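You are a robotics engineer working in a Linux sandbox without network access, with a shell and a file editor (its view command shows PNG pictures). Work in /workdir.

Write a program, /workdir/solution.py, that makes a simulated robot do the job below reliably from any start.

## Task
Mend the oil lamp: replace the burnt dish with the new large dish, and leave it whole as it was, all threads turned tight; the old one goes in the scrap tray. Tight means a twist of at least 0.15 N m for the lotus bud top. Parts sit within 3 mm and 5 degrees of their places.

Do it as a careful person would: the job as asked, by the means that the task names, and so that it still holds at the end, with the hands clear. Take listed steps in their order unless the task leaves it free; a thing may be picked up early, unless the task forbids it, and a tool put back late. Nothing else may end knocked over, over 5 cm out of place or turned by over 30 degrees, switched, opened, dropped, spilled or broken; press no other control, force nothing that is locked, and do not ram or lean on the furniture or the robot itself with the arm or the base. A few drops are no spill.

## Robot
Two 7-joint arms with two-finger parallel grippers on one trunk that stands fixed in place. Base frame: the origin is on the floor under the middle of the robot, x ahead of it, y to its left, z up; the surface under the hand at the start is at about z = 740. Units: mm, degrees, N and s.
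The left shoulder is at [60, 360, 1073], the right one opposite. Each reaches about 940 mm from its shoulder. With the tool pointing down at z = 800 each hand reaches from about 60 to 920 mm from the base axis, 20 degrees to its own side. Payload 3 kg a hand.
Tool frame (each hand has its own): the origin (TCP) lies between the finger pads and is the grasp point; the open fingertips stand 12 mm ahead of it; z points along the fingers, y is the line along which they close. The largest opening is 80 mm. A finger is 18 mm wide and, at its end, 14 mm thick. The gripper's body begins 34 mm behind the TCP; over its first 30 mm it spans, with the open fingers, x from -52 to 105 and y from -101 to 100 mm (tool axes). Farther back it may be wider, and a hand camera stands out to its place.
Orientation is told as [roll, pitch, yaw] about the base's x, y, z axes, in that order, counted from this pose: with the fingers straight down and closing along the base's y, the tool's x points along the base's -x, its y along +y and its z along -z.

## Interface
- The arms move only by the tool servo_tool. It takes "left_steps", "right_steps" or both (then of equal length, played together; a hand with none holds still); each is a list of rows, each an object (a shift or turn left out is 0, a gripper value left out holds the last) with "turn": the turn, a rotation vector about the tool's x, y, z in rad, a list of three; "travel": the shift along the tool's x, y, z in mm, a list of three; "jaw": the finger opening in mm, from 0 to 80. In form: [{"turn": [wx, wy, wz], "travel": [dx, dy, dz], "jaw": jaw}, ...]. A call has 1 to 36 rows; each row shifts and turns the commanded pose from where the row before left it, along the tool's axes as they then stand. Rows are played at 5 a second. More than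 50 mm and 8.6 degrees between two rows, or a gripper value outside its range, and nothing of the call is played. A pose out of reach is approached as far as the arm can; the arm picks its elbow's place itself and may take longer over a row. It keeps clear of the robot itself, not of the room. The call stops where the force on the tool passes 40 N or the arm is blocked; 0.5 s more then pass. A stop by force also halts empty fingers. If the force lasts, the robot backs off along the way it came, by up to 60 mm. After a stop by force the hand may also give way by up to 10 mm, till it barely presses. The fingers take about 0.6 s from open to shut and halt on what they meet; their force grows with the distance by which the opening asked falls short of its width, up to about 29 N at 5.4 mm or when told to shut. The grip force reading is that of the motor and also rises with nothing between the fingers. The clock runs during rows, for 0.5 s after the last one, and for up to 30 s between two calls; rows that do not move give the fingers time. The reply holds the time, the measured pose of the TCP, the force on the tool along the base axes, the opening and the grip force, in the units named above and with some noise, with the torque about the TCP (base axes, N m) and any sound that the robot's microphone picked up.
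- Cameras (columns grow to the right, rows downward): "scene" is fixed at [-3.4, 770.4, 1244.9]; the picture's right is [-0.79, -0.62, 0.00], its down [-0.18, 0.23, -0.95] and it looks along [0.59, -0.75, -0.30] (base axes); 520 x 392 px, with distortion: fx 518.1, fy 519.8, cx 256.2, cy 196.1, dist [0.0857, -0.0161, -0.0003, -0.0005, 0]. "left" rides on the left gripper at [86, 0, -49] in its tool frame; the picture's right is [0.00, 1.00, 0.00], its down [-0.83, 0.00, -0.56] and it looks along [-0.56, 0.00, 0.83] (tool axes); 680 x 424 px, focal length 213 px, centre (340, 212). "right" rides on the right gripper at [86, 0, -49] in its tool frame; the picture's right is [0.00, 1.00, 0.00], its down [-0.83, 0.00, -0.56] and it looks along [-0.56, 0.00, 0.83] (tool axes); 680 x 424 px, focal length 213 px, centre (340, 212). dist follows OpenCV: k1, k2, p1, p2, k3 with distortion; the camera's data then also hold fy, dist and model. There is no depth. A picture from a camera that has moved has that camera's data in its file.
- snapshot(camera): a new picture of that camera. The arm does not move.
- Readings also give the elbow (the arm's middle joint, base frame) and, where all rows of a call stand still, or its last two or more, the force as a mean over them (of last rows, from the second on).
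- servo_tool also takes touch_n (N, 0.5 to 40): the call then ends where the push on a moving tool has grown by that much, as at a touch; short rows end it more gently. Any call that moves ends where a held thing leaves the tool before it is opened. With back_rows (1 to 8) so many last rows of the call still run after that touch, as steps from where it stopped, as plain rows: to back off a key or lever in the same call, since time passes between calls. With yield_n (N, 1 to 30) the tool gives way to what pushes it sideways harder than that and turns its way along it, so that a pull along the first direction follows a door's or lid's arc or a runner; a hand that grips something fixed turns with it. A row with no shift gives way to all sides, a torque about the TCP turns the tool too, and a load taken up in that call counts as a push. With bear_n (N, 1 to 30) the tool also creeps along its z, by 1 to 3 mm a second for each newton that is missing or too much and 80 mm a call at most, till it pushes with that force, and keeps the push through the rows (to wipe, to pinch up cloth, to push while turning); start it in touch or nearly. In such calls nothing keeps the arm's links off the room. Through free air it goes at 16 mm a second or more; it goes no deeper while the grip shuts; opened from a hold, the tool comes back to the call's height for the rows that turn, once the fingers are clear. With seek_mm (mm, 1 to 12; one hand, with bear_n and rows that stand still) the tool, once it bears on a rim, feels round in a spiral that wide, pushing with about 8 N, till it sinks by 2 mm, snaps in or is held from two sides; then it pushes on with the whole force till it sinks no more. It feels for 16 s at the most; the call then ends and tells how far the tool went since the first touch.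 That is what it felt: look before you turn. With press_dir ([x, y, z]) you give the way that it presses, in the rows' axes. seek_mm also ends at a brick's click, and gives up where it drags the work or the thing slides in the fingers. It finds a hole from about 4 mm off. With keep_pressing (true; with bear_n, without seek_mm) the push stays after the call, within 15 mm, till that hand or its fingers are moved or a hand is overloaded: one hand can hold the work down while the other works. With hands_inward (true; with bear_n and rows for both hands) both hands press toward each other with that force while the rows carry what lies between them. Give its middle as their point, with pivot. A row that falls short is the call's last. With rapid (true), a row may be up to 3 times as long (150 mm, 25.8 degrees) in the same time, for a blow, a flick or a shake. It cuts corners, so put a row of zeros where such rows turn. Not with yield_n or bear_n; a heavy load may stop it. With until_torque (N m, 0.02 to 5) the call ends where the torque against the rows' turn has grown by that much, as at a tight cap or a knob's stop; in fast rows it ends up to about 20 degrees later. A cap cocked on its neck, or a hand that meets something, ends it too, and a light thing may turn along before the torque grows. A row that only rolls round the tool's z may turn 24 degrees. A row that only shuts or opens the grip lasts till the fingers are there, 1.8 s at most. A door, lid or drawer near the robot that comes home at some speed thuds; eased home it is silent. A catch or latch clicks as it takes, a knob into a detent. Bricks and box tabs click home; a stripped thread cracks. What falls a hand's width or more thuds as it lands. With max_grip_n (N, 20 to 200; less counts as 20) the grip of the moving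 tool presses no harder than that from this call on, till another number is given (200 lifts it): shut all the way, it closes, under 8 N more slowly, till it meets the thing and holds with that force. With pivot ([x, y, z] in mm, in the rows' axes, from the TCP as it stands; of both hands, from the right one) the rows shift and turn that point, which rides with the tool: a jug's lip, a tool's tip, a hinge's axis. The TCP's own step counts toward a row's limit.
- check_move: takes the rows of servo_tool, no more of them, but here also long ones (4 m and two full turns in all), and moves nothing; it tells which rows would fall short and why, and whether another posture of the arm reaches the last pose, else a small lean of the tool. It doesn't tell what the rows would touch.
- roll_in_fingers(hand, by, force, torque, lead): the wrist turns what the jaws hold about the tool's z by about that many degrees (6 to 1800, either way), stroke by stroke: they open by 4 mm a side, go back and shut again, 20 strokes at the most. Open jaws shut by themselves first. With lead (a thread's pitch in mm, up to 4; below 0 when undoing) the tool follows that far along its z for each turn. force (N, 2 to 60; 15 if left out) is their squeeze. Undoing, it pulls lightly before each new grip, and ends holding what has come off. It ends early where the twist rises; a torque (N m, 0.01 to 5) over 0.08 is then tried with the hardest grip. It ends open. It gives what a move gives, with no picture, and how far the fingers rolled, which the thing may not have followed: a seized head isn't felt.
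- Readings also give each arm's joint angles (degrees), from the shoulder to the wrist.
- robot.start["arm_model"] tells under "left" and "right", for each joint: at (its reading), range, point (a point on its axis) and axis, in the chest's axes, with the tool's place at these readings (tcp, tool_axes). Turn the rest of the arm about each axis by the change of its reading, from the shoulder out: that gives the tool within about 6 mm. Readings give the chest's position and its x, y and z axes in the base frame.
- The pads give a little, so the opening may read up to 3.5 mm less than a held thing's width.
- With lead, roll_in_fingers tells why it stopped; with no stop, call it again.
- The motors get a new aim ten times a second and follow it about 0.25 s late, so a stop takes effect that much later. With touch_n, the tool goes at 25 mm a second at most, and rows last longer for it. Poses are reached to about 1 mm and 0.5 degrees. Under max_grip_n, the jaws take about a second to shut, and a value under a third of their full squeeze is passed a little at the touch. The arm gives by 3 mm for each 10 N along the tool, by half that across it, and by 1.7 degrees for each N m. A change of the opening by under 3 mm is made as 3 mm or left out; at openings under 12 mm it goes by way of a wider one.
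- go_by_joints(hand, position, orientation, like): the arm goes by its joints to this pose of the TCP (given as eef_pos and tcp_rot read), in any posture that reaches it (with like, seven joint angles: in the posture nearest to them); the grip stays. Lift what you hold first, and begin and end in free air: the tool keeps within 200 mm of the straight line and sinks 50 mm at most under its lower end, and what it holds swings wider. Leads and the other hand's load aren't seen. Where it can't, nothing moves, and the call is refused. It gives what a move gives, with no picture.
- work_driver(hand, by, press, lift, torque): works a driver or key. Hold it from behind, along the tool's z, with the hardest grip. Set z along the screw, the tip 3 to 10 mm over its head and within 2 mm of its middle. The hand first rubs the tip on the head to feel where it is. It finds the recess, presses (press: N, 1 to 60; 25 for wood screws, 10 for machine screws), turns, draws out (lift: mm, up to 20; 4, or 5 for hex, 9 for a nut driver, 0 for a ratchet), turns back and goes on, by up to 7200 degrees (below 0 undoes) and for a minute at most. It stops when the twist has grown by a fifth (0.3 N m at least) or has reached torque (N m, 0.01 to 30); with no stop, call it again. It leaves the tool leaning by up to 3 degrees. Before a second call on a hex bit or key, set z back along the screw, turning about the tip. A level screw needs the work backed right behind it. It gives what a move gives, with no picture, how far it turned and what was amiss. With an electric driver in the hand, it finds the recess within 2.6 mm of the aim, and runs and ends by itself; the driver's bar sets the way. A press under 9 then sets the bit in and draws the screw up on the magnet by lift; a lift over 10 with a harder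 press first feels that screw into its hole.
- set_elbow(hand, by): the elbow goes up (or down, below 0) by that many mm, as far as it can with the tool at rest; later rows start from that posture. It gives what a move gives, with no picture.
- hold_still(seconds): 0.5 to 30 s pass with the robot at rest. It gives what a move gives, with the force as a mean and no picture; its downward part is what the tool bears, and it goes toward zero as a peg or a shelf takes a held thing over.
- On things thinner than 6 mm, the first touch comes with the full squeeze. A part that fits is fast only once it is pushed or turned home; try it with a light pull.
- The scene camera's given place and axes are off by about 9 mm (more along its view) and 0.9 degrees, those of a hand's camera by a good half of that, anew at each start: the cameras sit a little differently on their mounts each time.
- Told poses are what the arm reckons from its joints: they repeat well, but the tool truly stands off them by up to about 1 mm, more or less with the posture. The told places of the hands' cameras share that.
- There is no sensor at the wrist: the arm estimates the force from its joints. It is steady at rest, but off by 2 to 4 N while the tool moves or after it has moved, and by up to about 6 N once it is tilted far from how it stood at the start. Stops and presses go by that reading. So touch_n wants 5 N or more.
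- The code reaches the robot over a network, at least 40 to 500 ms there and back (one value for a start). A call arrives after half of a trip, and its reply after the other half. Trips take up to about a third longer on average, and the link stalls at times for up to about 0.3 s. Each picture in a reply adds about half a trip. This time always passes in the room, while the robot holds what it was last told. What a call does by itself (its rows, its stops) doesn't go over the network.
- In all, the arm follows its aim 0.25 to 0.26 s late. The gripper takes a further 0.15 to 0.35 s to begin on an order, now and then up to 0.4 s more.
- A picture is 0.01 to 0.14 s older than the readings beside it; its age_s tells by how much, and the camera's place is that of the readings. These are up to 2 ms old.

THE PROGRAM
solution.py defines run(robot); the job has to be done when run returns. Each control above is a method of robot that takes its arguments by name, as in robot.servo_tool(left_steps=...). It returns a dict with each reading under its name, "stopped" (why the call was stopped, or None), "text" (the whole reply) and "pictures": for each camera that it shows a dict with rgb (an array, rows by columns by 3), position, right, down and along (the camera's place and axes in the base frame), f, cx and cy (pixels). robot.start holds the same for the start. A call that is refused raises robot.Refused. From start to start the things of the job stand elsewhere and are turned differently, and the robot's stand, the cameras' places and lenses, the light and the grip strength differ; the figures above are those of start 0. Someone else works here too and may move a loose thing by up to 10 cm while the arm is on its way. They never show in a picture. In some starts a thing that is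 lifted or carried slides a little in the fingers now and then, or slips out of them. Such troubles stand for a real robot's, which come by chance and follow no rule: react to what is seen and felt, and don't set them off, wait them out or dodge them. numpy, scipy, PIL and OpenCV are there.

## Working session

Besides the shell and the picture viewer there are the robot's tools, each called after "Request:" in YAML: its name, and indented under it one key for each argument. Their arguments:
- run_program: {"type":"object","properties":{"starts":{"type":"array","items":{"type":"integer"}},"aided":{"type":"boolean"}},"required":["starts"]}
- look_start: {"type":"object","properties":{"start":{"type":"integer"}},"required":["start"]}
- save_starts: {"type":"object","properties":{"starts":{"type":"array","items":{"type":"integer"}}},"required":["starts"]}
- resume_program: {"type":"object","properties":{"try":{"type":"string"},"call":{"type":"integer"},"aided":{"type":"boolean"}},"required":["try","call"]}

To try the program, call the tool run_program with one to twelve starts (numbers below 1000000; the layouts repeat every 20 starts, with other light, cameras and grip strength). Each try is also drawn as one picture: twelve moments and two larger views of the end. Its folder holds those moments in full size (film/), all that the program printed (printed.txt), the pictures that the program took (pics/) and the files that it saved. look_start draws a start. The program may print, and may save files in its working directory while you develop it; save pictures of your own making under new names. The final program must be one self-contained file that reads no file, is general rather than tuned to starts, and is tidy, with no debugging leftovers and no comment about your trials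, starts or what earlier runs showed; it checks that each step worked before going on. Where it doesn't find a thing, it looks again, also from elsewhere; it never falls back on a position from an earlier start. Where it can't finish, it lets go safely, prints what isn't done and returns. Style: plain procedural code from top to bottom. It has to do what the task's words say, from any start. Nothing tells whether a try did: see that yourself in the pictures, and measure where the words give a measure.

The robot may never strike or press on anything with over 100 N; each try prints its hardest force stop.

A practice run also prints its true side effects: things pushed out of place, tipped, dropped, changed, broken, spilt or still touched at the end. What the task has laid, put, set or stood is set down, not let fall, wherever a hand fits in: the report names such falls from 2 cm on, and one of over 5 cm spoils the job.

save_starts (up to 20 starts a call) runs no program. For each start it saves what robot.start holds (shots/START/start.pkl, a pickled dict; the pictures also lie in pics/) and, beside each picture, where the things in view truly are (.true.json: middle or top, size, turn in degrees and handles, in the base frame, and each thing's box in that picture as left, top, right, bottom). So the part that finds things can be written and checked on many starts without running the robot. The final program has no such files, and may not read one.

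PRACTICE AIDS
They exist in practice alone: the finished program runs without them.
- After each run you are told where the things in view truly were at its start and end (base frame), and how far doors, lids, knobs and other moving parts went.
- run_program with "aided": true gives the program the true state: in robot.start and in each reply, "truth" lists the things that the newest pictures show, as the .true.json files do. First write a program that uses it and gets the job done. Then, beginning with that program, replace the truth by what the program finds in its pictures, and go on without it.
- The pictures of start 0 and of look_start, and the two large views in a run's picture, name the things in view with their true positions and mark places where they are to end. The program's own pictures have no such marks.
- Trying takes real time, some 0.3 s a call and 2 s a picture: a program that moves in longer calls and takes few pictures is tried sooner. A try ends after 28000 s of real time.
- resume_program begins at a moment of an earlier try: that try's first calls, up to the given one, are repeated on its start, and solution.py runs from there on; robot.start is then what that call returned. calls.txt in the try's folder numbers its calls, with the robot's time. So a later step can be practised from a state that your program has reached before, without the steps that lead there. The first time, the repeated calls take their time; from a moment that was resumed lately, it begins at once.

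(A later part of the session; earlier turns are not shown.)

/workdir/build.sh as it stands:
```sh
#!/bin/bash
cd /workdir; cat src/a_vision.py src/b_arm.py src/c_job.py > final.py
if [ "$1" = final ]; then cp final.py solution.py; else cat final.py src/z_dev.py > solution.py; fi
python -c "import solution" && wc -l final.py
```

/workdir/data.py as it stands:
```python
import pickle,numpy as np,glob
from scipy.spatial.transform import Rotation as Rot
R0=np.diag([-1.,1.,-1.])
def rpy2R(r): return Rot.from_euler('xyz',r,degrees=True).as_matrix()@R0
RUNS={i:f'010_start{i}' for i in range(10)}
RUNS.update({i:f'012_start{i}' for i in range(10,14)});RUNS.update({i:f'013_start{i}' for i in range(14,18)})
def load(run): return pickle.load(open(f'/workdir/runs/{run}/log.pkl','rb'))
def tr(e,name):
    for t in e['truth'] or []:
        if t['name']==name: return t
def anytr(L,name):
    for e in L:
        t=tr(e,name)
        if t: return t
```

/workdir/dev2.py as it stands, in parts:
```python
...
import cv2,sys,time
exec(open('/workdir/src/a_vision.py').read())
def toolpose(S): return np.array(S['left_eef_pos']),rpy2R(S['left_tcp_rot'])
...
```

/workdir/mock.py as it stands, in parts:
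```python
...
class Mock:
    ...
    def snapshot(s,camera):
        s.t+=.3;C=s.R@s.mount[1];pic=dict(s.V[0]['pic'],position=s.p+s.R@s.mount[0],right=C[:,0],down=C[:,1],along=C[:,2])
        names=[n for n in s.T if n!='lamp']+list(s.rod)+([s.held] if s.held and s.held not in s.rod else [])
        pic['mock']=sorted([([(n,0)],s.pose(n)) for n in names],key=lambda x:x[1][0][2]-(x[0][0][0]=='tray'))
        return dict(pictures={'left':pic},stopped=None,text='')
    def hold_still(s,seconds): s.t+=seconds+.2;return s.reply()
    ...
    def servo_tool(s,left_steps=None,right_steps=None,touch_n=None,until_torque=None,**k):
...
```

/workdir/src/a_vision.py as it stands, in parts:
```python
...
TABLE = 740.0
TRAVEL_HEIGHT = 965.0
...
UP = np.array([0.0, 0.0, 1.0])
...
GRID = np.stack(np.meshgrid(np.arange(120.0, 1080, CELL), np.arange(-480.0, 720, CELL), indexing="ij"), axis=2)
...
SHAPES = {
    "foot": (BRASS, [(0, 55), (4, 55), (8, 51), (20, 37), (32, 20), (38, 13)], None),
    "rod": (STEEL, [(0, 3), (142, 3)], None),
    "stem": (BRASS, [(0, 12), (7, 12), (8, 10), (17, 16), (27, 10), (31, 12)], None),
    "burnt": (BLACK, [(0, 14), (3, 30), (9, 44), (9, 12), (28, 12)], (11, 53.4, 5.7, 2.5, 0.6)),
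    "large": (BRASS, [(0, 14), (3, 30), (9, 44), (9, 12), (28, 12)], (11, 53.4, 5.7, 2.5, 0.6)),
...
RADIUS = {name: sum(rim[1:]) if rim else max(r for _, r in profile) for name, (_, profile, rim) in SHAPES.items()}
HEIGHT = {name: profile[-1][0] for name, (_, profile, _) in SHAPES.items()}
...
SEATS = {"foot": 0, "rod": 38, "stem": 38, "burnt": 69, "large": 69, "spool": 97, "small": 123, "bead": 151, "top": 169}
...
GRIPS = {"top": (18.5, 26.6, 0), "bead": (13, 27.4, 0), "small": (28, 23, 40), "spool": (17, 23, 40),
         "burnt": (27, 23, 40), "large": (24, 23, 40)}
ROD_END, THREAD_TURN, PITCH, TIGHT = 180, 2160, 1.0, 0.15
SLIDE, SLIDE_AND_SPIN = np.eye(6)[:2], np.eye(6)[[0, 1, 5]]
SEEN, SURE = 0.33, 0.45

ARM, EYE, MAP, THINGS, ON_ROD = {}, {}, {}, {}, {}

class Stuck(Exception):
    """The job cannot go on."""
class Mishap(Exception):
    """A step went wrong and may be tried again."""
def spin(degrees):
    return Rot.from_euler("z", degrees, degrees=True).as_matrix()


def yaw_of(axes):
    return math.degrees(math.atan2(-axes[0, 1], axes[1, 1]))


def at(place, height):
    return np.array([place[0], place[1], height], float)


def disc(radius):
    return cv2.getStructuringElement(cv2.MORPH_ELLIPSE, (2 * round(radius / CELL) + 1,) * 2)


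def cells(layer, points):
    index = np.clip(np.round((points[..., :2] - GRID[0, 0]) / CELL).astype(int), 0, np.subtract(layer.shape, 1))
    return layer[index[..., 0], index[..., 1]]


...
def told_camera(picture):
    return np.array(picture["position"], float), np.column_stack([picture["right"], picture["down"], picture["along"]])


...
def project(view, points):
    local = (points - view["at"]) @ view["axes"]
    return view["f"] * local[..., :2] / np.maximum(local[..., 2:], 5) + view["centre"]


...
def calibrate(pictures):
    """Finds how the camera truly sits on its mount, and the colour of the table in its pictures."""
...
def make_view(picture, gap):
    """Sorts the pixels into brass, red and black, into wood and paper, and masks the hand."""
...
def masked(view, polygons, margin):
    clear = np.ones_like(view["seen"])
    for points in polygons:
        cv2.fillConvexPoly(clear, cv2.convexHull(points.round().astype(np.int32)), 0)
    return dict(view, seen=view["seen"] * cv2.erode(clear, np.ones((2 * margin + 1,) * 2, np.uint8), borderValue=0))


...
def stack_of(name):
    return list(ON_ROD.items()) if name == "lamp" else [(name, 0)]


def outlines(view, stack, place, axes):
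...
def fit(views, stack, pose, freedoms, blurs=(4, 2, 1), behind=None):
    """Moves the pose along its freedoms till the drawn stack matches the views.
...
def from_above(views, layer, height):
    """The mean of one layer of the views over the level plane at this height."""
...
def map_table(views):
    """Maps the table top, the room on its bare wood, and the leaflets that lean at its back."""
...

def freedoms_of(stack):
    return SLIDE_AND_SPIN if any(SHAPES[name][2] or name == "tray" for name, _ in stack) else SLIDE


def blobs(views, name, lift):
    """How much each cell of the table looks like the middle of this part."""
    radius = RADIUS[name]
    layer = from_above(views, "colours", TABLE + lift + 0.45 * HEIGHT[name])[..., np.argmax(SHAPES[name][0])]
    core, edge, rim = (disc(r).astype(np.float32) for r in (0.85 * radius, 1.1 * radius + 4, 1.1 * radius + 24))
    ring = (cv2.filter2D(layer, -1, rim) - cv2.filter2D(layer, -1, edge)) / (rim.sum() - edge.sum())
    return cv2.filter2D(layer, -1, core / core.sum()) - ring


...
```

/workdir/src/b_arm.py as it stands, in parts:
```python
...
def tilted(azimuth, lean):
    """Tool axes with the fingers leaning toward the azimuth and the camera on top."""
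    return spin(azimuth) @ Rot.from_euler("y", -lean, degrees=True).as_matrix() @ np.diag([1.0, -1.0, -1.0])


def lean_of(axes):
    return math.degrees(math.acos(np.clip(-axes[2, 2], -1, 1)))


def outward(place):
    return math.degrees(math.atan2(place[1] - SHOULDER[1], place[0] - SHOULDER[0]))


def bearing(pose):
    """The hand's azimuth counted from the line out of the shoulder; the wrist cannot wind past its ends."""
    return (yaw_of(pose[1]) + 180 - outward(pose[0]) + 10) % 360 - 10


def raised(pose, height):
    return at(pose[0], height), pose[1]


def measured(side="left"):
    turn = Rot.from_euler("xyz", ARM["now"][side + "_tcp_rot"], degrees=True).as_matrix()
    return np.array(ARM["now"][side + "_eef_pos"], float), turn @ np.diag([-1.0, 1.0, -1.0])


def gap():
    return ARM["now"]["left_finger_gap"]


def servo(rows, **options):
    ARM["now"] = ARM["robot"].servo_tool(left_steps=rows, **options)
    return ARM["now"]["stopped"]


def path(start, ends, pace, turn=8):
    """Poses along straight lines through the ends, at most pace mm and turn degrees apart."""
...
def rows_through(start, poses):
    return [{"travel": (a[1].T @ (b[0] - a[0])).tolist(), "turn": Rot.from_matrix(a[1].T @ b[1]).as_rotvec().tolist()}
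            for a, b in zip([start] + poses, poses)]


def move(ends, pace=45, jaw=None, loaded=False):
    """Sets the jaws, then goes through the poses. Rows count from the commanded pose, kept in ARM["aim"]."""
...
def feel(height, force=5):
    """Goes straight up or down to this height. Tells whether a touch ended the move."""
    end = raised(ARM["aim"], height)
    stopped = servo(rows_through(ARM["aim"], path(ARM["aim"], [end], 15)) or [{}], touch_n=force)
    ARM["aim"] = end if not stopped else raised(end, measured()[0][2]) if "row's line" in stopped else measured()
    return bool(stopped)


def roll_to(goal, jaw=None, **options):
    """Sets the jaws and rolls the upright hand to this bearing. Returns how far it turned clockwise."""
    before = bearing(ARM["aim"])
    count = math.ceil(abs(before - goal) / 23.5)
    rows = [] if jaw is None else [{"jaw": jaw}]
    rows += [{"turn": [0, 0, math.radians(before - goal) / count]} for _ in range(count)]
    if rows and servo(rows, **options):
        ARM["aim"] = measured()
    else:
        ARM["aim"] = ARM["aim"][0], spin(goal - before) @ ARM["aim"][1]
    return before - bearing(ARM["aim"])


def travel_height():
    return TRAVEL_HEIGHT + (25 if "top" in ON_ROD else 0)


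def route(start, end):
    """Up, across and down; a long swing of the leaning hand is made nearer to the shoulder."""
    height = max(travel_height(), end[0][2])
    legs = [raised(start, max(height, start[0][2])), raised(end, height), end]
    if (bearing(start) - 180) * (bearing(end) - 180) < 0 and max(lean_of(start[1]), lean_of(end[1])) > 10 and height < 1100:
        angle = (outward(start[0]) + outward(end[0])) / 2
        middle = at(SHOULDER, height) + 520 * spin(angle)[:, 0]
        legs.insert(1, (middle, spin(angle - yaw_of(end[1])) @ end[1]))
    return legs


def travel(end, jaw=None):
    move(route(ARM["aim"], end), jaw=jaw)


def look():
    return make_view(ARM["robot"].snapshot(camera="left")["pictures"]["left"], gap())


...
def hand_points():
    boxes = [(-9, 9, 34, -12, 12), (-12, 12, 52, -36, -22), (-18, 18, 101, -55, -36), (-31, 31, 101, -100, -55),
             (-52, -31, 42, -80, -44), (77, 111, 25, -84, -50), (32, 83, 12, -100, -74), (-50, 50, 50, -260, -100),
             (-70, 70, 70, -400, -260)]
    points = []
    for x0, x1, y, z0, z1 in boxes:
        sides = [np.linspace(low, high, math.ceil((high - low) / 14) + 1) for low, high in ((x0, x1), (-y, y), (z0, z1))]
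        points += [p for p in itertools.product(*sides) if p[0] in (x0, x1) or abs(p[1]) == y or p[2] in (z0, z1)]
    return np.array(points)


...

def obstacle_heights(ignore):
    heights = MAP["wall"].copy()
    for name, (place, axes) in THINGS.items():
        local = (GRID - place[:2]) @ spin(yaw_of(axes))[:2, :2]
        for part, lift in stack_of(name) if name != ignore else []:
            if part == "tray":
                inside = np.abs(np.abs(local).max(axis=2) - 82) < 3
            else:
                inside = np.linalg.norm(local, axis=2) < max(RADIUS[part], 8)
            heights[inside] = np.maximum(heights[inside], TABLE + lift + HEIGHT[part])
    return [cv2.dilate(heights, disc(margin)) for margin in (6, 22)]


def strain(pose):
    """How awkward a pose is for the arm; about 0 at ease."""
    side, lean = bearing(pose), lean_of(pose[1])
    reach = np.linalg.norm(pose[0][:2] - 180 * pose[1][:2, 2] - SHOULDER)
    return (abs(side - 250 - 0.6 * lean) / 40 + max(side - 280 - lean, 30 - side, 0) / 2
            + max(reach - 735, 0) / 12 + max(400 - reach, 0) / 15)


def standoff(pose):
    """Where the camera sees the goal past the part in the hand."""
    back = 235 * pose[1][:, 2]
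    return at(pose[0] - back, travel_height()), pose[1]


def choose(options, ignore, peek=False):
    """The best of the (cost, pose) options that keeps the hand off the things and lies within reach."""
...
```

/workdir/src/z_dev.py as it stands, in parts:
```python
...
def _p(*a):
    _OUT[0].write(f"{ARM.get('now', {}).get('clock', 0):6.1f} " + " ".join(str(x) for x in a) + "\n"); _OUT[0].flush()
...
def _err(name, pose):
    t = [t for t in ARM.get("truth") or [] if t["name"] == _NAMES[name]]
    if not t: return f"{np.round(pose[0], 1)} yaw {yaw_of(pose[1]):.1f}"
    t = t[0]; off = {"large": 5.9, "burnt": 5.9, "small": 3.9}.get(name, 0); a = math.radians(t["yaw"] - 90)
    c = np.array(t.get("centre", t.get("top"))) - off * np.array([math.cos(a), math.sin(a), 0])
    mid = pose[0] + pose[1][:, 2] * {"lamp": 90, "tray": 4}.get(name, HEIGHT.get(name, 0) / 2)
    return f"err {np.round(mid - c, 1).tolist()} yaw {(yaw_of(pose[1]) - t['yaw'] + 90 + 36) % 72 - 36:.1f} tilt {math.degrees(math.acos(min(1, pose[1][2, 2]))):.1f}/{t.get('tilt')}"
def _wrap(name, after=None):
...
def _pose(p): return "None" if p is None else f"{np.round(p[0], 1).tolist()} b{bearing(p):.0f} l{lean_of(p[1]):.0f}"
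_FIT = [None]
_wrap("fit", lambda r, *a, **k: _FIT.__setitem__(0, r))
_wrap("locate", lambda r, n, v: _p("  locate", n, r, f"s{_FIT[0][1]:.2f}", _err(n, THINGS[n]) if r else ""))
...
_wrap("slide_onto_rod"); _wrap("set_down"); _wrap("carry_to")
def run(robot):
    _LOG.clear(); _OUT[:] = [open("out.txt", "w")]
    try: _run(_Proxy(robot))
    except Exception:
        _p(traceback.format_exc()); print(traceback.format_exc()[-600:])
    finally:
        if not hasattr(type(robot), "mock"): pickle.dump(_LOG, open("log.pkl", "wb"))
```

```bash
cd /workdir && cp -r src src_014 && python - <<'E'
import re
s=open('src/a_vision.py').read()
s=s.replace('''ROD_END, THREAD_TURN, PITCH, TIGHT = 180, 2160, 1.0, 0.15
''','''# How far a part is tipped when it has fallen over.
TIPPED = {"top": 79, "bead": 90, "spool": 90, "small": 143, "large": 156, "burnt": 156}
WHOLE = ["foot", "rod", "stem", "large", "spool", "small", "bead", "top"]
ROD_END, THREAD, PITCH, PLATE = 180, 6.0, 1.0, 9
TIGHT, TWIST_PER_DEGREE = 0.15, 0.0033
''')
s=s.replace('ARM, EYE, MAP, THINGS, ON_ROD = {}, {}, {}, {}, {}','ARM, EYE, MAP, THINGS, ON_ROD, LOST = {}, {}, {}, {}, {}, {}')
s=s.replace('''def at(place, height):''','''def tilt_of(axes):
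    return math.degrees(math.acos(np.clip(axes[2, 2], -1, 1)))


def at(place, height):''')
s=s.replace('''def disc(radius):''','''def apart(place, other):
    return np.linalg.norm(place[..., :2] - other[:2], axis=-1)


def disc(radius):''')
a=s.index('def freedoms_of(stack):')
s=s[:a]+'''def freedoms_of(stack, axes):
    return SLIDE_AND_SPIN if tilt_of(axes) > 10 or any(SHAPES[name][2] or name == "tray" for name, _ in stack) else SLIDE


def middle_of(name, pose):
    return pose[0] + HEIGHT.get(name, 0) / 2 * pose[1][:, 2]


def resting(name, middle, level, tilt, yaw):
    """The pose of a thing that rests on this level, tipped and turned by so much."""
    axes = spin(yaw) @ Rot.from_euler("y", tilt, degrees=True).as_matrix()
    if not tilt:
        return at(middle, level), axes
    _, profile, rim = SHAPES[name]
    lowest = min(z * axes[2, 2] - r * math.sin(math.radians(tilt)) for z, r in profile + ([rim[:2]] if rim else []))
    return at(middle[:2] - HEIGHT[name] / 2 * axes[:2, 2], level - lowest), axes


def blobs(views, name, level):
    """How much each cell looks like the middle of this part on this level."""
    radius = RADIUS[name]
    layer = from_above(views, "colours", level + 0.45 * HEIGHT[name])[..., np.argmax(SHAPES[name][0])]
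    core, edge, rim = (disc(r).astype(np.float32) for r in (0.85 * radius, 1.1 * radius + 4, 1.1 * radius + 24))
    ring = (cv2.filter2D(layer, -1, rim) - cv2.filter2D(layer, -1, edge)) / (rim.sum() - edge.sum())
    return cv2.filter2D(layer, -1, core / core.sum()) - ring


def nearest_views(views, place):
    showing = [view for view in views if (np.abs(project(view, place) - view["centre"]) < 0.92 * view["centre"]).all()]
    return sorted(showing, key=lambda view: np.linalg.norm(view["at"] - place))[:3]


def search(name, views):
    """Tries the likeliest blobs on the table, apart from other known things, for this thing."""
    stack = stack_of(name)
    freedoms = freedoms_of(stack, np.eye(3))
    marks = [(part, TABLE + lift) for part, lift in stack if len(stack) == 1 or RADIUS[part] > 30]
    likely = np.mean([blobs(views, *mark) for mark in marks], axis=0) * MAP["table"] * (MAP["inside"] > 0.6 * RADIUS[name])
    for other, pose in THINGS.items():
        if other != name and ("tray" not in (name, other) or "lamp" in (name, other)):
            likely[apart(GRID, middle_of(other, pose)) < 0.8 * RADIUS[other] + 4] = 0
    yaws = (0, 30, 60) if name == "tray" else (0, 24, 48) if len(freedoms) > 2 else (0,)
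    best = None, 0.0
    for _ in range(4):
        if best[1] > SURE or likely.max() < 0.08:
            break
        middle = GRID[np.unravel_index(likely.argmax(), likely.shape)]
        likely[apart(GRID, middle) < RADIUS[name] + 10] = 0
        near = nearest_views(views, at(middle, TABLE))
        if near:
            tries = [fit(near, stack, (at(middle, TABLE), spin(yaw)), freedoms, (4, 2)) for yaw in yaws]
            best = max(best, fit(near, stack, max(tries, key=score_of)[0], freedoms, (2, 1)), key=score_of)
    return best


def locate(name, views):
    """Fits the thing where it was last seen, else searches for it. Tells whether it was found."""
    stack = stack_of(name)
    near = name in THINGS and nearest_views(views, THINGS[name][0])
    pose, score = fit(near, stack, THINGS[name], freedoms_of(stack, THINGS[name][1])) if near else (None, 0.0)
    if score < SURE:
        pose, score = max((pose, score), search(name, views), key=score_of)
    if score > SEEN:
        THINGS[name] = pose
    return score > SEEN
'''
open('src/a_vision.py','w').write(s)

s=open('src/b_arm.py').read()
s=s.replace('''def lean_of(axes):
    return math.degrees(math.acos(np.clip(-axes[2, 2], -1, 1)))
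''','''def lean_of(axes, up=UP):
    """The hand's lean against this axis; below 0 the camera is on the low side."""
    return math.degrees(math.atan2(axes[:, 0] @ up, -axes[:, 2] @ up))
''')
s=s.replace('''def roll_to(goal, jaw=None, **options):
    """Sets the jaws and rolls the upright hand to this bearing. Returns how far it turned clockwise."""
    before = bearing(ARM["aim"])
    count = math.ceil(abs(before - goal) / 23.5)
    rows = [] if jaw is None else [{"jaw": jaw}]
    rows += [{"turn": [0, 0, math.radians(before - goal) / count]} for _ in range(count)]
    if rows and servo(rows, **options):
        ARM["aim"] = measured()
    else:
        ARM["aim"] = ARM["aim"][0], spin(goal - before) @ ARM["aim"][1]
    return before - bearing(ARM["aim"])
''','''def roll_to(goal, jaw=None, place=None, **options):
    """Sets the jaws, steps to the place and rolls the upright hand to this bearing. Returns its clockwise turn."""
    before = bearing(ARM["aim"])
    count = math.ceil(abs(before - goal) / 23.5)
    start = ARM["aim"] if place is None else (place, tilted(yaw_of(ARM["aim"][1]) + 180, 0))
    rows = ([] if jaw is None else [{"jaw": jaw}]) + rows_through(ARM["aim"], path(ARM["aim"], [start], 13))
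    rows += [{"turn": [0, 0, math.radians(before - goal) / count]} for _ in range(count)]
    ARM["aim"] = measured() if servo(rows + [{}], **options) else (start[0], spin(goal - before) @ start[1])
    return before - bearing(ARM["aim"])
''')
s=s.replace('max(lean_of(start[1]), lean_of(end[1])) > 10','max(abs(lean_of(start[1])), abs(lean_of(end[1]))) > 10')
s=s.replace('''    boxes = [(-9, 9, 34, -12, 12), (-12''','''    boxes = [(-9, 9, 34, -12, 12), (-12''')
s=s.replace('''    return np.array(points)
''','''    return np.array([(x, y, z) for x, y, z in points if z < -12 or abs(y) > 18])
''')
a=s.index('def obstacle_heights');b=s.index('def strain')
s=s[:a]+'''def obstacle_heights(ignore):
    """The heights of all but one thing, with a close margin and with a wide one."""
    heights = MAP["wall"].copy()
    for name, pose in THINGS.items():
        middle = middle_of(name, pose)
        local = (GRID - middle[:2]) @ spin(yaw_of(pose[1]))[:2, :2]
        for part, lift in stack_of(name) if name != ignore else []:
            if part == "tray":
                layers = [(np.abs(np.abs(local).max(axis=2) - 82) < 3, HEIGHT[part])]
            elif tilt_of(pose[1]) > 20:
                layers = [(apart(GRID, middle) < max(RADIUS[part], HEIGHT[part] / 2), 2 * middle[2] - TABLE - pose[0][2] + 8)]
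            else:
                layers = [(apart(GRID, middle) < max(r, 6), z) for z, r in SHAPES[part][1]]
                layers.append((apart(GRID, middle) < RADIUS[part], PLATE))
            for inside, height in layers:
                heights[inside] = np.maximum(heights[inside], pose[0][2] + lift + height)
    return [cv2.dilate(heights, disc(margin)) for margin in (6, 22)]


'''+s[b:]
s=s.replace('''    side, lean = bearing(pose), lean_of(pose[1])
''','''    side, lean = bearing(pose), max(lean_of(pose[1]), 0)
''')
open('src/b_arm.py','w').write(s)
E
cat > src/c_job.py <<'E'


# ---------------------------------------------------------------- finding things

def past_held(view):
    if not ARM["held"]:
        return view
    return masked(view, [points for _, points in outlines(view, stack_of(ARM["held"]), *held_pose(view["tool"]))], 5)


def look_around(name):
    """Looks for a thing from over its last place and then from all along the table."""
    last = THINGS[name][0] if name in THINGS else LOST.get(name, np.array([520.0, 100, TABLE]))
    spots = [(np.clip(last[0], 430, 620), last[1] + y) for y in (110, 0)]
    for spot in spots + [(520, 320), (600, 100), (520, -100), (430, 100)]:
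        travel((at(spot, 1060), tilted(outward(spot) + 265, 30)))
        if locate(name, [past_held(look())]):
            return
    raise Stuck(f"the {name} is nowhere to be seen")


def has_stayed(name, view, slack):
    """Looks the thing up again; tells whether it is within slack mm of where it was."""
    before = THINGS[name][0]
    if not locate(name, [view]):
        look_around(name)
        return False
    return np.linalg.norm(THINGS[name][0] - before) < slack


def survey():
    """Parks the right hand, calibrates the camera, maps the table and finds the things of the job."""
    start, pictures = measured("right"), [ARM["now"]["pictures"]["left"]]
    (place, axes), (camera, camera_axes) = measured(), told_camera(pictures[0])
    EYE["mount"] = axes.T @ (camera - place), axes.T @ camera_axes
    poses = [(start[0] + t * ((330, -500, 1180) - start[0]), start[1]) for t in np.linspace(0, 1, 17)[1:]]
    ARM["now"] = ARM["robot"].servo_tool(right_steps=rows_through(start, poses))
    for y, azimuth, lean in ((330, 180, 0), (300, 225, 20), (300, 270, 40), (-40, 270, 40), (100, 300, 40)):
        travel((np.array([520.0, y, 1130]), tilted(azimuth, lean)), jaw=None if gap() > 75 else 80)
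        pictures.append(ARM["robot"].snapshot(camera="left")["pictures"]["left"])
    calibrate(pictures)
    views = [make_view(picture, 80) for picture in pictures]
    map_table(views)
    ON_ROD.update({name: lift for name, lift in SEATS.items() if name != "large"})
    for name in ("lamp", "tray", "large"):
        if not locate(name, views):
            look_around(name)


def refine_camera():
    """Rolls the hand round the top: the lamp seems to circle by what is left of the camera's error."""
    places, frames = [], []
    for side in (252, 132, 12):
        roll_to(side)
        if not has_stayed("lamp", look(), 5):
            raise Mishap("the lamp has moved")
        places.append(THINGS["lamp"][0])
        frames.append(measured()[1])
    middle = np.mean(places, axis=0)
    error = np.mean([axes.T @ (place - middle) for place, axes in zip(places, frames)], axis=0)
    EYE.update(shift=EYE["shift"] - EYE["mount"][1].T @ error, refined=True)
    THINGS["lamp"] = middle, THINGS["lamp"][1]


def find_fallen(name):
    look_around(name)
    LOST.pop(name, None)


# ---------------------------------------------------------------- taking and laying down

def pose_of(name):
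    if name in ON_ROD:
        place, axes = THINGS["lamp"]
        return place + ON_ROD[name] * UP, axes
    return THINGS[name]


def held_pose(tool):
    offset, turn = ARM["hold"]
    return tool[0] + tool[1] @ offset, tool[1] @ turn


def note_hold(tool, pose):
    ARM["hold"] = tool[1].T @ (pose[0] - tool[0]), tool[1].T @ pose[1]


def overlean(lean):
    """By how much a lean is too great for the hand to come down to the table."""
    return lean - np.clip(lean, -26, 48)


def tool_for(place, yaw):
    """The tool pose that stands the held part at this place and yaw, as upright as the hand's lean allows."""
    offset, turn = ARM["hold"]
    axes = spin(yaw) @ turn.T
    axes = axes @ Rot.from_euler("y", -overlean(lean_of(axes)), degrees=True).as_matrix()
    return place - axes @ offset, axes


def grips(name):
    return abs(gap() - GRIPS[name][1]) < 4 and ARM["now"]["left_grasp_force"] > 8


def grip_place(name, axes=None):
    """The grip point on the part's axis, raised if the fingertips of a hand with these axes need it."""
    pose = pose_of(name)
    place = pose[0] + GRIPS[name][0] * pose[1][:, 2]
    if axes is None:
        return place
    floor = pose[0][2] + lowest_point(name, pose[1])
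    return at(place, max(place[2], floor + 1 + 12 * abs(axes[2, 2]) + 9 * abs(axes[2, 0])))


def grip_options(name):
    place, axes = pose_of(name)
    usual = GRIPS[name][2]
    if tilt_of(axes) < 20:
        leans = [usual] if name in ON_ROD else [0, 20, 40]
        turns = [(9 * (lean != usual), tilted(outward(place) + side, lean)) for lean in leans for side in range(30, 325, 7)]
    else:
        heading = math.degrees(math.atan2(axes[1, 2], axes[0, 2]))
        turns = [tilted(heading + side, lean) for side in (0, 180) for lean in (-28, -20, 0, 20, 35, 43, 50)]
        turns = [(abs(overlean(lean_of(turn, axes[:, 2]))) / 3, turn) for turn in turns]
    return [(cost, (grip_place(name, turn), turn)) for cost, turn in turns]


def reach_for(name):
    """Brings the open fingers round the part, looking again on the way in case it was moved."""
    thing = "lamp" if name in ON_ROD else name
    for _ in range(5):
        grip = choose(grip_options(name), thing)
        if grip is None:
            raise Stuck(f"the hand has no room to take the {name}")
        axes = grip[1]
        hover = raised(grip, travel_height() if apart(grip[0], THINGS["lamp"][0]) < 110 else grip[0][2] + 65)
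        travel(hover, jaw=GRIPS[name][1] + 14)
        if not has_stayed(thing, look(), 6):
            continue
        move([(at(grip_place(name), hover[0][2] - 15), axes), (grip_place(name, axes), axes)], 13)
        if has_stayed(thing, look(), 4):
            if np.linalg.norm(grip_place(name, axes) - measured()[0]) > 1.2:
                move([(grip_place(name, axes), axes)])
            return
    raise Mishap(f"the {name} does not stay where it is seen")


def close_on(name, **options):
    servo([{"jaw": 0}], **options)
    if not grips(name):
        if name not in ON_ROD or gap() < 15:
            LOST[name] = pose_of(name)[0]
            ON_ROD.pop(name, None)
            THINGS.pop(name, None)
        servo([{"jaw": GRIPS[name][1] + 14}])
        raise Mishap(f"the fingers missed the {name}")


def take(name):
    """Grips the part and lifts it off the rod, or holds it where it lies."""
    reach_for(name)
    if name == "top" and name in ON_ROD:
        pose = unscrew()
    else:
        close_on(name)
        pose = pose_of(name)
    tool = measured()
    across = tool[1][:, 1]
    note_hold(tool, (pose[0] - across * (across @ (middle_of(name, pose) - tool[0])), pose[1]))
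    ARM.update(held=name, regrip=False)
    THINGS.pop(name, None)
    if ON_ROD.pop(name, None):
        move([raised(ARM["aim"], TRAVEL_HEIGHT + 5)], 20)


def check_hold(view):
    """Makes sure that the part is still held, and follows it if it has slid. Tells whether it has."""
    name, tool = ARM["held"], view["tool"]
    if not grips(name):
        raise Mishap(f"the {name} slipped out")
    stack, before = stack_of(name), held_pose(tool)
    x, y, z = tool[1].T
    spins = [np.r_[0, 0, 0, before[1][:, 2]]] if SHAPES[name][2] else []
    swing = 2 * np.r_[np.cross(np.radians(y), before[0] - tool[0]), y]
    slides = [np.r_[way, 0, 0, 0] for way in ([x, z] if spins else [z if lean_of(tool[1]) < 20 else 0.5 * x + 0.87 * z])]
    found = fit([view], stack, before, np.array(slides + spins), (8, 4, 2))
    swung = fit([view], stack, before, np.array(slides + spins + [swing]), (8, 4, 2))
    pose, score = swung if swung[1] > found[1] + 0.1 else found
    slid = score > SURE and (np.linalg.norm(pose[0] - before[0]) > 3 or tilt_of(before[1].T @ pose[1]) > 4)
    if score > SURE:
        note_hold(tool, pose if slid else (before[0], before[1] @ spin(yaw_of(before[1].T @ pose[1]))))
    return slid


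def note_loss():
    """A part that slips while the rod is in it slides back to its seat; any other has to be looked for."""
    name, (place, _) = ARM["held"], held_pose(measured())
    ARM["held"] = None
    if apart(place, THINGS["lamp"][0]) < 4 and place[2] < TABLE + ROD_END:
        ON_ROD[name] = seat_of(name)
    else:
        LOST[name] = place


def let_go():
    name = ARM["held"]
    move([raised(ARM["aim"], ARM["aim"][0][2] + 1)], loaded=True)
    servo([{"jaw": GRIPS[name][1] + 12}])
    ARM["held"] = None


def free_spots(name):
    """Places on bare wood for the part, with their cost: near the lamp, but out of the way of later steps."""
    spots = GRID[::5, ::5].reshape(-1, 2)
    radius = RADIUS[name]
    spots = spots[(cells(MAP["room"], spots) > radius + 15) & (cells(MAP["inside"], spots) > radius + 45)]
    cost = apart(spots, THINGS["lamp"][0]) / 80
    for other, (place, _) in THINGS.items():
        space = apart(spots, place) - radius - RADIUS[other] * (1.4 if other == "tray" else 1)
        wanted = 130 if other == "large" else 70 if other in ("lamp", "tray") else 60
        cost += np.clip(wanted - space, 0, None) / 15 + 99 * (space < 22)
    return [(cost[i], at(spots[i], TABLE)) for i in np.argsort(cost)[:120] if cost[i] < 50]


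def is_bare(view, place, radius):
    """Looks whether the wood is still bare round this place, and strikes it off the map if not."""
    near = apart(GRID, place) < radius + 12
    other = from_above([dict(view, other=view["colours"].max(axis=2, keepdims=True).repeat(2, axis=2))], "other", TABLE)
    if (other[near][:, 0] > 0.5).mean() < 0.12:
        return True
    MAP["room"][apart(GRID, place) < 50] = 0
    return False


def seat_of(name):
    """How high a part's base is when it is put on the rod; the top then rests on the start of its thread."""
    return SEATS[name] + THREAD * (name == "top")


def goal_options(name, goal):
    if goal == "rod":
        place, axes = THINGS["lamp"]
        yaws = yaw_of(axes) + np.arange(0, 360, 72 if SHAPES[name][2] else 8)
        return [(0, tool_for(place + seat_of(name) * UP, yaw)) for yaw in yaws]
    if goal == "tray":
        return [(0, tool_for(THINGS["tray"][0] + 4 * UP, yaw)) for yaw in range(0, 360, 8)]
    spots = free_spots(name)
    return [(cost - spots[0][0], tool_for(spot, yaw)) for cost, spot in spots for yaw in range(0, 360, 20)]


def carry_to(name, goal):
    """Carries the part to a view of its goal. Returns the tool pose that puts it there."""
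    thing = {"rod": "lamp", "tray": "tray"}.get(goal)
    for attempt in range(6):
        tool = choose(goal_options(name, goal), "lamp" if goal == "rod" else None, peek=goal != "table")
        if tool is None:
            break
        place, axes = held_pose(tool)
        travel(standoff(tool) if thing else raised(tool, tool[0][2] + 60))
        view, known = look(), THINGS.get(thing)
        slid = check_hold(view)
        if not (has_stayed(thing, past_held(view), 3 if goal == "rod" else 6) if thing else is_bare(past_held(view), place, RADIUS[name])):
            continue
        if goal == "rod":
            THINGS["lamp"] = known
        if not slid or attempt > 1:
            return tool_for(place, yaw_of(axes))
    ARM["regrip"] = True
    raise Mishap(f"the hand finds no way to bring the {name} to the {goal}")


def set_down(name, goal):
    """Lowers the part to the table or the tray till it stands, lets go, and looks that it does."""
    tool = carry_to(name, goal)
    place, axes = held_pose(tool)
    move([raised(tool, ARM["aim"][0][2]), raised(tool, tool[0][2] + 40)])
    if not feel(tool[0][2] - 8) or not grips(name):
        raise Mishap(f"nothing bears the {name}")
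    if measured()[0][2] > tool[0][2] + 14:
        MAP["room"][apart(GRID, place) < 60] = 0
        raise Mishap(f"something lies under the {name}")
    let_go()
    THINGS[name] = place, spin(yaw_of(axes))
    move([raised(ARM["aim"], tool[0][2] + 65)], 25)
    has_stayed(name, look(), 5)


def lies_in_tray(name):
    place, axes = THINGS["tray"]
    return name in THINGS and np.abs(axes.T @ (middle_of(name, THINGS[name]) - place))[:2].max() < 35


def held_for_rod(name):
    offset, turn = ARM["hold"]
    lean, height = lean_of(turn.T), -offset @ turn[:, 2]
    upright = not overlean(lean) if name == "bead" else abs(lean - GRIPS[name][2]) < 7
    return upright and -3 < height - GRIPS[name][0] < 9 and not ARM["regrip"]


def slide_onto_rod(name, tool):
    """Lowers the part over the rod, feeling for the hole wherever it catches, till it sits."""
    seat = tool[0][2]
    move([raised(tool, TRAVEL_HEIGHT), raised(tool, seat - seat_of(name) + ROD_END + 9)], 30)
    for width in (2, 3, 4, 5, 0):
        if not feel(seat - 8, 6) or not grips(name) or apart(measured()[0], tool[0]) > 6:
            break
        if measured()[0][2] < seat + (2.5 if name == "top" else 8):
            return
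        if width:
            servo([{}] * 3, bear_n=4, seek_mm=width, press_dir=(ARM["aim"][1].T @ -UP).tolist())
            ARM["aim"] = measured()
    ARM["regrip"] = True
    raise Mishap(f"the {name} does not go down the rod")


def sits_right(name):
    """Looks whether a dish on the rod is turned as the old ones were."""
    tool = ARM["aim"]
    move([raised(tool, TRAVEL_HEIGHT), standoff(tool)], 30)
    lift = ON_ROD.pop(name)
    place, axes = THINGS["lamp"]
    pose, score = fit([look()], stack_of(name), (place + lift * UP, axes), SLIDE_AND_SPIN, behind="lamp")
    ON_ROD[name] = lift
    return score < SEEN or abs(yaw_of(axes.T @ pose[1])) < 3.5


def put_on_rod(name):
    """Puts the held part on the rod; one that is not held right for that is laid down to be taken anew."""
    tool = carry_to(name, "rod") if held_for_rod(name) else None
    if not held_for_rod(name):
        return set_down(name, "table")
    slide_onto_rod(name, tool)
    if name == "top":
        start_thread()
    else:
        let_go()
        ON_ROD[name] = seat_of(name)
    if SHAPES[name][2] and not sits_right(name):
        take(name)


# ---------------------------------------------------------------- the thread

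def centre_on_top(side):
    """Opens the hand, rolls it to this bearing and centres it on the top."""
    roll_to(side, GRIPS["top"][1] + 10 if grips("top") else None, grip_place("top"))
    if not has_stayed("lamp", look(), 6):
        raise Mishap("the lamp has moved")
    if apart(grip_place("top"), measured()[0]) > 0.9:
        move([(grip_place("top"), ARM["aim"][1])], loaded=True)


def turn_top(side, press=0.0, **options):
    """Turns the gripped top to this bearing. Pressing down by so many mm keeps the foot from turning along."""
    ON_ROD["top"] -= roll_to(side, None, ARM["aim"][0] - press * UP, **options) / 360 * PITCH


def unscrew():
    """Turns the top off stroke by stroke, till a light pull lifts it. Returns its pose."""
    if not EYE.get("refined"):
        refine_camera()
    for stroke in range(18):
        centre_on_top(12)
        close_on("top")
        if stroke == 0:
            turn_top(72, 3)
        turn_top(275, -2 if stroke == 0 else 0)
        if ON_ROD["top"] > seat_of("top") + 0.4 * PITCH:
            ON_ROD["top"], height = seat_of("top"), ARM["aim"][0][2]
            base = at(measured()[0], TABLE + seat_of("top"))
            if not feel(height + 8, 6) and grips("top"):
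                return base + 8 * UP, np.eye(3)
            move([raised(ARM["aim"], height)], loaded=True)
    raise Stuck("the top does not come off its thread")


def start_thread():
    ARM["held"] = None
    ON_ROD["top"] = seat_of("top")
    turn_top(12)


def twist_let_go():
    """The twist that the top bears, read as the change of torque when the fingers open."""
    held = ARM["robot"].hold_still(seconds=0.5)["left_wrist_torque"][2]
    servo([{"jaw": GRIPS["top"][1] + 10}])
    return held - ARM["robot"].hold_still(seconds=0.5)["left_wrist_torque"][2]


def screw_tight():
    """Runs the top down its thread, then turns it on in short steps till its twist is over the mark.

    The grip is limited, so that the fingers slip soon after that. A foot that turns along shows such a twist, too.
    """
    if np.linalg.norm(grip_place("top") - measured()[0]) > 8:
        reach_for("top")
    twists, step, foot = [], 263, None
    for _ in range(36):
        to_go = (ON_ROD["top"] - SEATS["top"]) / PITCH * 360 + 0.9 * TIGHT / TWIST_PER_DEGREE
        step = np.clip((TIGHT + 0.05 - twists[-1]) / TWIST_PER_DEGREE, 15, 60) if twists else min(to_go, 263)
        centre_on_top(275 if bearing(ARM["aim"]) - step < 11 else bearing(ARM["aim"]))
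        dragged = foot is not None and yaw_of(THINGS["lamp"][1].T @ foot) > 2.5
        if twists and (twists[-1] > TIGHT - 0.04 and dragged or len(twists) > 1 and min(twists[-2:]) > TIGHT - 0.01):
            print(f"The top is tight; its twist read {max(twists[-2:]):.2f} N m")
            ARM["tight"] = True
            return
        foot = THINGS["lamp"][1]
        close_on("top", max_grip_n=30)
        turn_top(bearing(ARM["aim"]) - step, 2.5)
        if twists or dragged or to_go < 264:
            twists.append(twist_let_go())
    raise Stuck(f"the top does not get tighter than {max(twists):.2f} N m")


# ---------------------------------------------------------------- the job

def next_step():
    """The part that has to move next and where to, or None when all are in their places."""
    stack, held = list(ON_ROD), ARM["held"]
    wanted = WHOLE[len(stack)] if stack == WHOLE[:len(stack)] and stack != WHOLE else None
    strays = [name for name in GRIPS if name in THINGS and THINGS[name][0][2] > TABLE + 60]
    if held or strays or stack != WHOLE[:len(stack)]:
        name = held or (strays + stack[-1:])[0]
    elif not lies_in_tray("burnt"):
        name = "burnt"
    else:
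        name = wanted
    return name and (name, "tray" if name == "burnt" else "rod" if name == wanted and not set(strays) - {name} else "table")


def last_look():
    """Looks that the lamp stands whole and that the burnt dish still lies in the tray."""
    for name in ("lamp", "tray"):
        place = THINGS[name][0]
        travel((at(place - 110 * spin(outward(place) + 275)[:, 0], 1010), tilted(outward(place) + 275, 30)))
        view = look()
        has_stayed(name, view, 5)
    has_stayed("burnt", view, 5)
    return lies_in_tray("burnt")


def mend():
    """Does step after step; after a mishap the next step follows from where the parts then are."""
    mishaps = 0
    for _ in range(70):
        try:
            for name in list(LOST):
                find_fallen(name)
            step = next_step()
            if step and not ARM["held"]:
                take(step[0])
            elif step and step[1] == "rod":
                put_on_rod(step[0])
            elif step:
                set_down(*step)
            elif not ARM["tight"]:
                screw_tight()
            elif last_look():
                return
        except Mishap as mishap:
            print(f"Mishap: {mishap}")
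            if ARM["held"] and not grips(ARM["held"]):
                note_loss()
            mishaps += 1
            if mishaps > 12:
                break
    raise Stuck("too much has gone wrong")


def withdraw():
    """Lays down what is still held and takes the hand clear."""
    try:
        if ARM["held"] and grips(ARM["held"]):
            set_down(ARM["held"], "table")
    except (Mishap, Stuck, ARM["robot"].Refused) as trouble:
        print(f"Letting go where the hand is: {trouble}")
        if ARM["held"]:
            feel(TABLE)
    try:
        move([raised(ARM["aim"], 1080)], 30, jaw=45)
    except (Mishap, ARM["robot"].Refused) as trouble:
        print(f"The hand is not clear: {trouble}")


def run(robot):
    for state in (ARM, EYE, MAP, THINGS, ON_ROD, LOST):
        state.clear()
    ARM.update(robot=robot, now=robot.start, held=None, tight=False)
    ARM["aim"] = measured()
    try:
        survey()
        mend()
    except (Stuck, Mishap, robot.Refused) as trouble:
        undone = [f"the {name} is not on the lamp" for name in WHOLE[3:] if name not in ON_ROD]
        undone += ["the top is not tight"] * (not ARM["tight"])
        undone += ["the burnt dish is not in the tray"] * ("tray" not in THINGS or not lies_in_tray("burnt"))
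        print(f"Stopped, as {trouble}. Not done: {', '.join(undone) or 'the last look'}.")
    withdraw()
E
python - <<'E'
s=open('/workdir/src/a_vision.py').read()
a=s.index('def resting');b=s.index('def blobs')
s=s[:a]+'''def lowest_point(name, axes):
    """How far a part with these axes reaches down, counted up from the middle of its base."""
    _, profile, rim = SHAPES[name]
    return min(z * axes[2, 2] - r * math.hypot(*axes[:2, 2]) for z, r in profile + ([rim[:2]] if rim else []))


def resting(name, middle, level, tilt, yaw):
    """The pose of a part that rests on this level, tipped and turned by so much."""
    axes = spin(yaw) @ Rot.from_euler("y", tilt, degrees=True).as_matrix()
    return at(middle[:2] - HEIGHT[name] / 2 * axes[:2, 2], level - lowest_point(name, axes)), axes


'''+s[b:]
open('/workdir/src/a_vision.py','w').write(s)
s=open('/workdir/src/z_dev.py').read()
a=s.index('_wrap("fit"');b=s.index('def run(robot)')
s=s[:a]+'''_FITS = []
_wrap("fit", lambda r, *a, **k: (_FIT.__setitem__(0, r), _FITS.append(r)))
def _score(p): return max([s for q, s in _FITS[-30:] if q is p] or [0])
_wrap("locate", lambda r, n, v: _p("  locate", n, r, f"s{_score(THINGS.get(n)):.2f}", _err(n, THINGS[n]) if r else ""))
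_wrap("check_hold", lambda r, v: _p("  hold", "SLID" * bool(r), f"s{_FITS[-2][1]:.2f}/{_FITS[-1][1]:.2f} fit", _err(ARM["held"], _FITS[-2][0]), "| kept", _err(ARM["held"], held_pose(v["tool"])), "gap", gap()))
_wrap("choose", lambda r, *a, **k: _p("  choose", _pose(r)))
_wrap("feel", lambda r, h, *a: _p("  feel", r, round(h, 1), ARM["now"]["left_eef_pos"], ARM["now"]["left_wrist_force"]))
_wrap("twist_let_go", lambda r: _p("  twist", round(r, 2), "past", round((169 - ON_ROD["top"]) * 360), "grip", _GRIP[0]))
_GRIP = [0]
_wrap("close_on", lambda r, n, **k: _GRIP.__setitem__(0, ARM["now"]["left_grasp_force"]))
_wrap("sits_right", lambda r, n: _p("  sits", r, f"s{_FIT[0][1]:.2f}", _err(n, _FIT[0][0]), f"rel {yaw_of(THINGS['lamp'][1].T @ _FIT[0][0][1]):.1f}"))
_wrap("take", lambda r, n: _p("took", n, "call", len(_LOG) - 1))
_wrap("set_down", lambda r, *a: _p("LAID", *a, "call", len(_LOG) - 1))
_wrap("put_on_rod", lambda r, *a: _p("PUT", *a, "call", len(_LOG) - 1))
_wrap("is_bare", lambda r, *a: r or _p("  not bare"))
_wrap("screw_tight"); _wrap("find_fallen", lambda r, n: _p("found", n, n in ON_ROD, "call", len(_LOG) - 1))
'''+s[b:]
s=s.replace('''    c = np.array(t.get("centre", t.get("top"))) - off''','''    c = np.array(t.get("centre", t.get("top")), float) - off''')
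open('/workdir/src/z_dev.py','w').write(s)
E
cd /workdir && ./build.sh && python mock.py 0 3 && cut -c1-150 /tmp/out.txt | tail -32
```

```text
1081 final.py
The top is tight; its twist read 0.17 N m
0 True [0.0, 0.0] 413 161 (np.float64(0.4), 'tray', [495.0, -29.0, 763.0]) (9, 7, [520.0, 100.0, 1130.0]) cpu 16
The top is tight; its twist read 0.17 N m
3 True [-0.0, 0.0] 413 161 (np.float64(0.3), 'tray', [521.0, -0.0, 763.0]) (8, 7, [520.0, 100.0, 1130.0]) cpu 16
 285.2   locate bead True s0.69 [600.  419.9 740. ] yaw 80.0
 287.6   locate bead True s0.69 [600. 420. 740.] yaw 80.0
 289.4 took bead call 183
 289.4   choose [687.0, 270.0, 904.0] b246 l0
 292.3   hold  s0.69/0.69 fit [687. 270. 952.] yaw 65.0 | kept [687. 270. 952.] yaw 65.0 gap 27.4
 292.3   locate lamp True s0.70 [687. 270. 740.] yaw 57.0
 296.2   feel True 896.0 [687.0, 270.0, 904.0] [0, 0, 0]
 298.8 PUT bead call 190
 298.8   choose [560.0, 199.9, 758.5] b247 l0
 302.7   locate top True s0.69 [560. 200. 740.] yaw -40.0
 305.1   locate top True s0.64 [560.  199.9 740. ] yaw -40.0
 306.9 took top call 196
 306.9   choose [687.0, 270.1, 933.5] b246 l0
 309.8   hold  s0.70/0.70 fit [687.  270.  946.5] yaw -31.0 | kept [687.  270.  946.5] yaw -31.0 gap 26.6
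 309.8   locate lamp True s0.70 [687. 270. 740.] yaw 57.0
 313.0   feel True 925.5 [687.0, 270.1, 933.5] [0, 0, 0]
 315.9 PUT top call 202
 320.2   locate lamp True s0.70 [687. 270. 740.] yaw 57.0
 329.8   locate lamp True s0.70 [687. 270. 740.] yaw 57.0
 339.4   locate lamp True s0.70 [687. 270. 740.] yaw 57.0
 349.0   locate lamp True s0.70 [687. 270. 740.] yaw 57.0
 358.6   locate lamp True s0.70 [687. 270. 740.] yaw 57.0
 368.2   locate lamp True s0.70 [687. 270. 740.] yaw 57.0
 377.8   locate lamp True s0.70 [687. 270. 740.] yaw 57.0
 387.4   locate lamp True s0.70 [687. 270. 740.] yaw 57.0
 393.7   twist 0.15 past 41 grip 30
 395.5   locate lamp True s0.70 [687. 270. 740.] yaw 57.0
 400.8   twist 0.17 past 56 grip 30
 402.6   locate lamp True s0.70 [687. 270. 740.] yaw 57.0
 408.2   locate lamp True s0.70 [687. 270. 740.] yaw 57.0
 410.8   locate tray True s0.69 [521.   0. 740.] yaw -0.1
 410.8   locate burnt True s0.69 [ 5.211e+02 -1.000e-01  7.440e+02] yaw 32.0
```

```bash
cd /workdir && sed -i 's/^    turn_top(12)$/    turn_top(12, 2)/' src/c_job.py && ./build.sh
```

```text
1081 final.py
```

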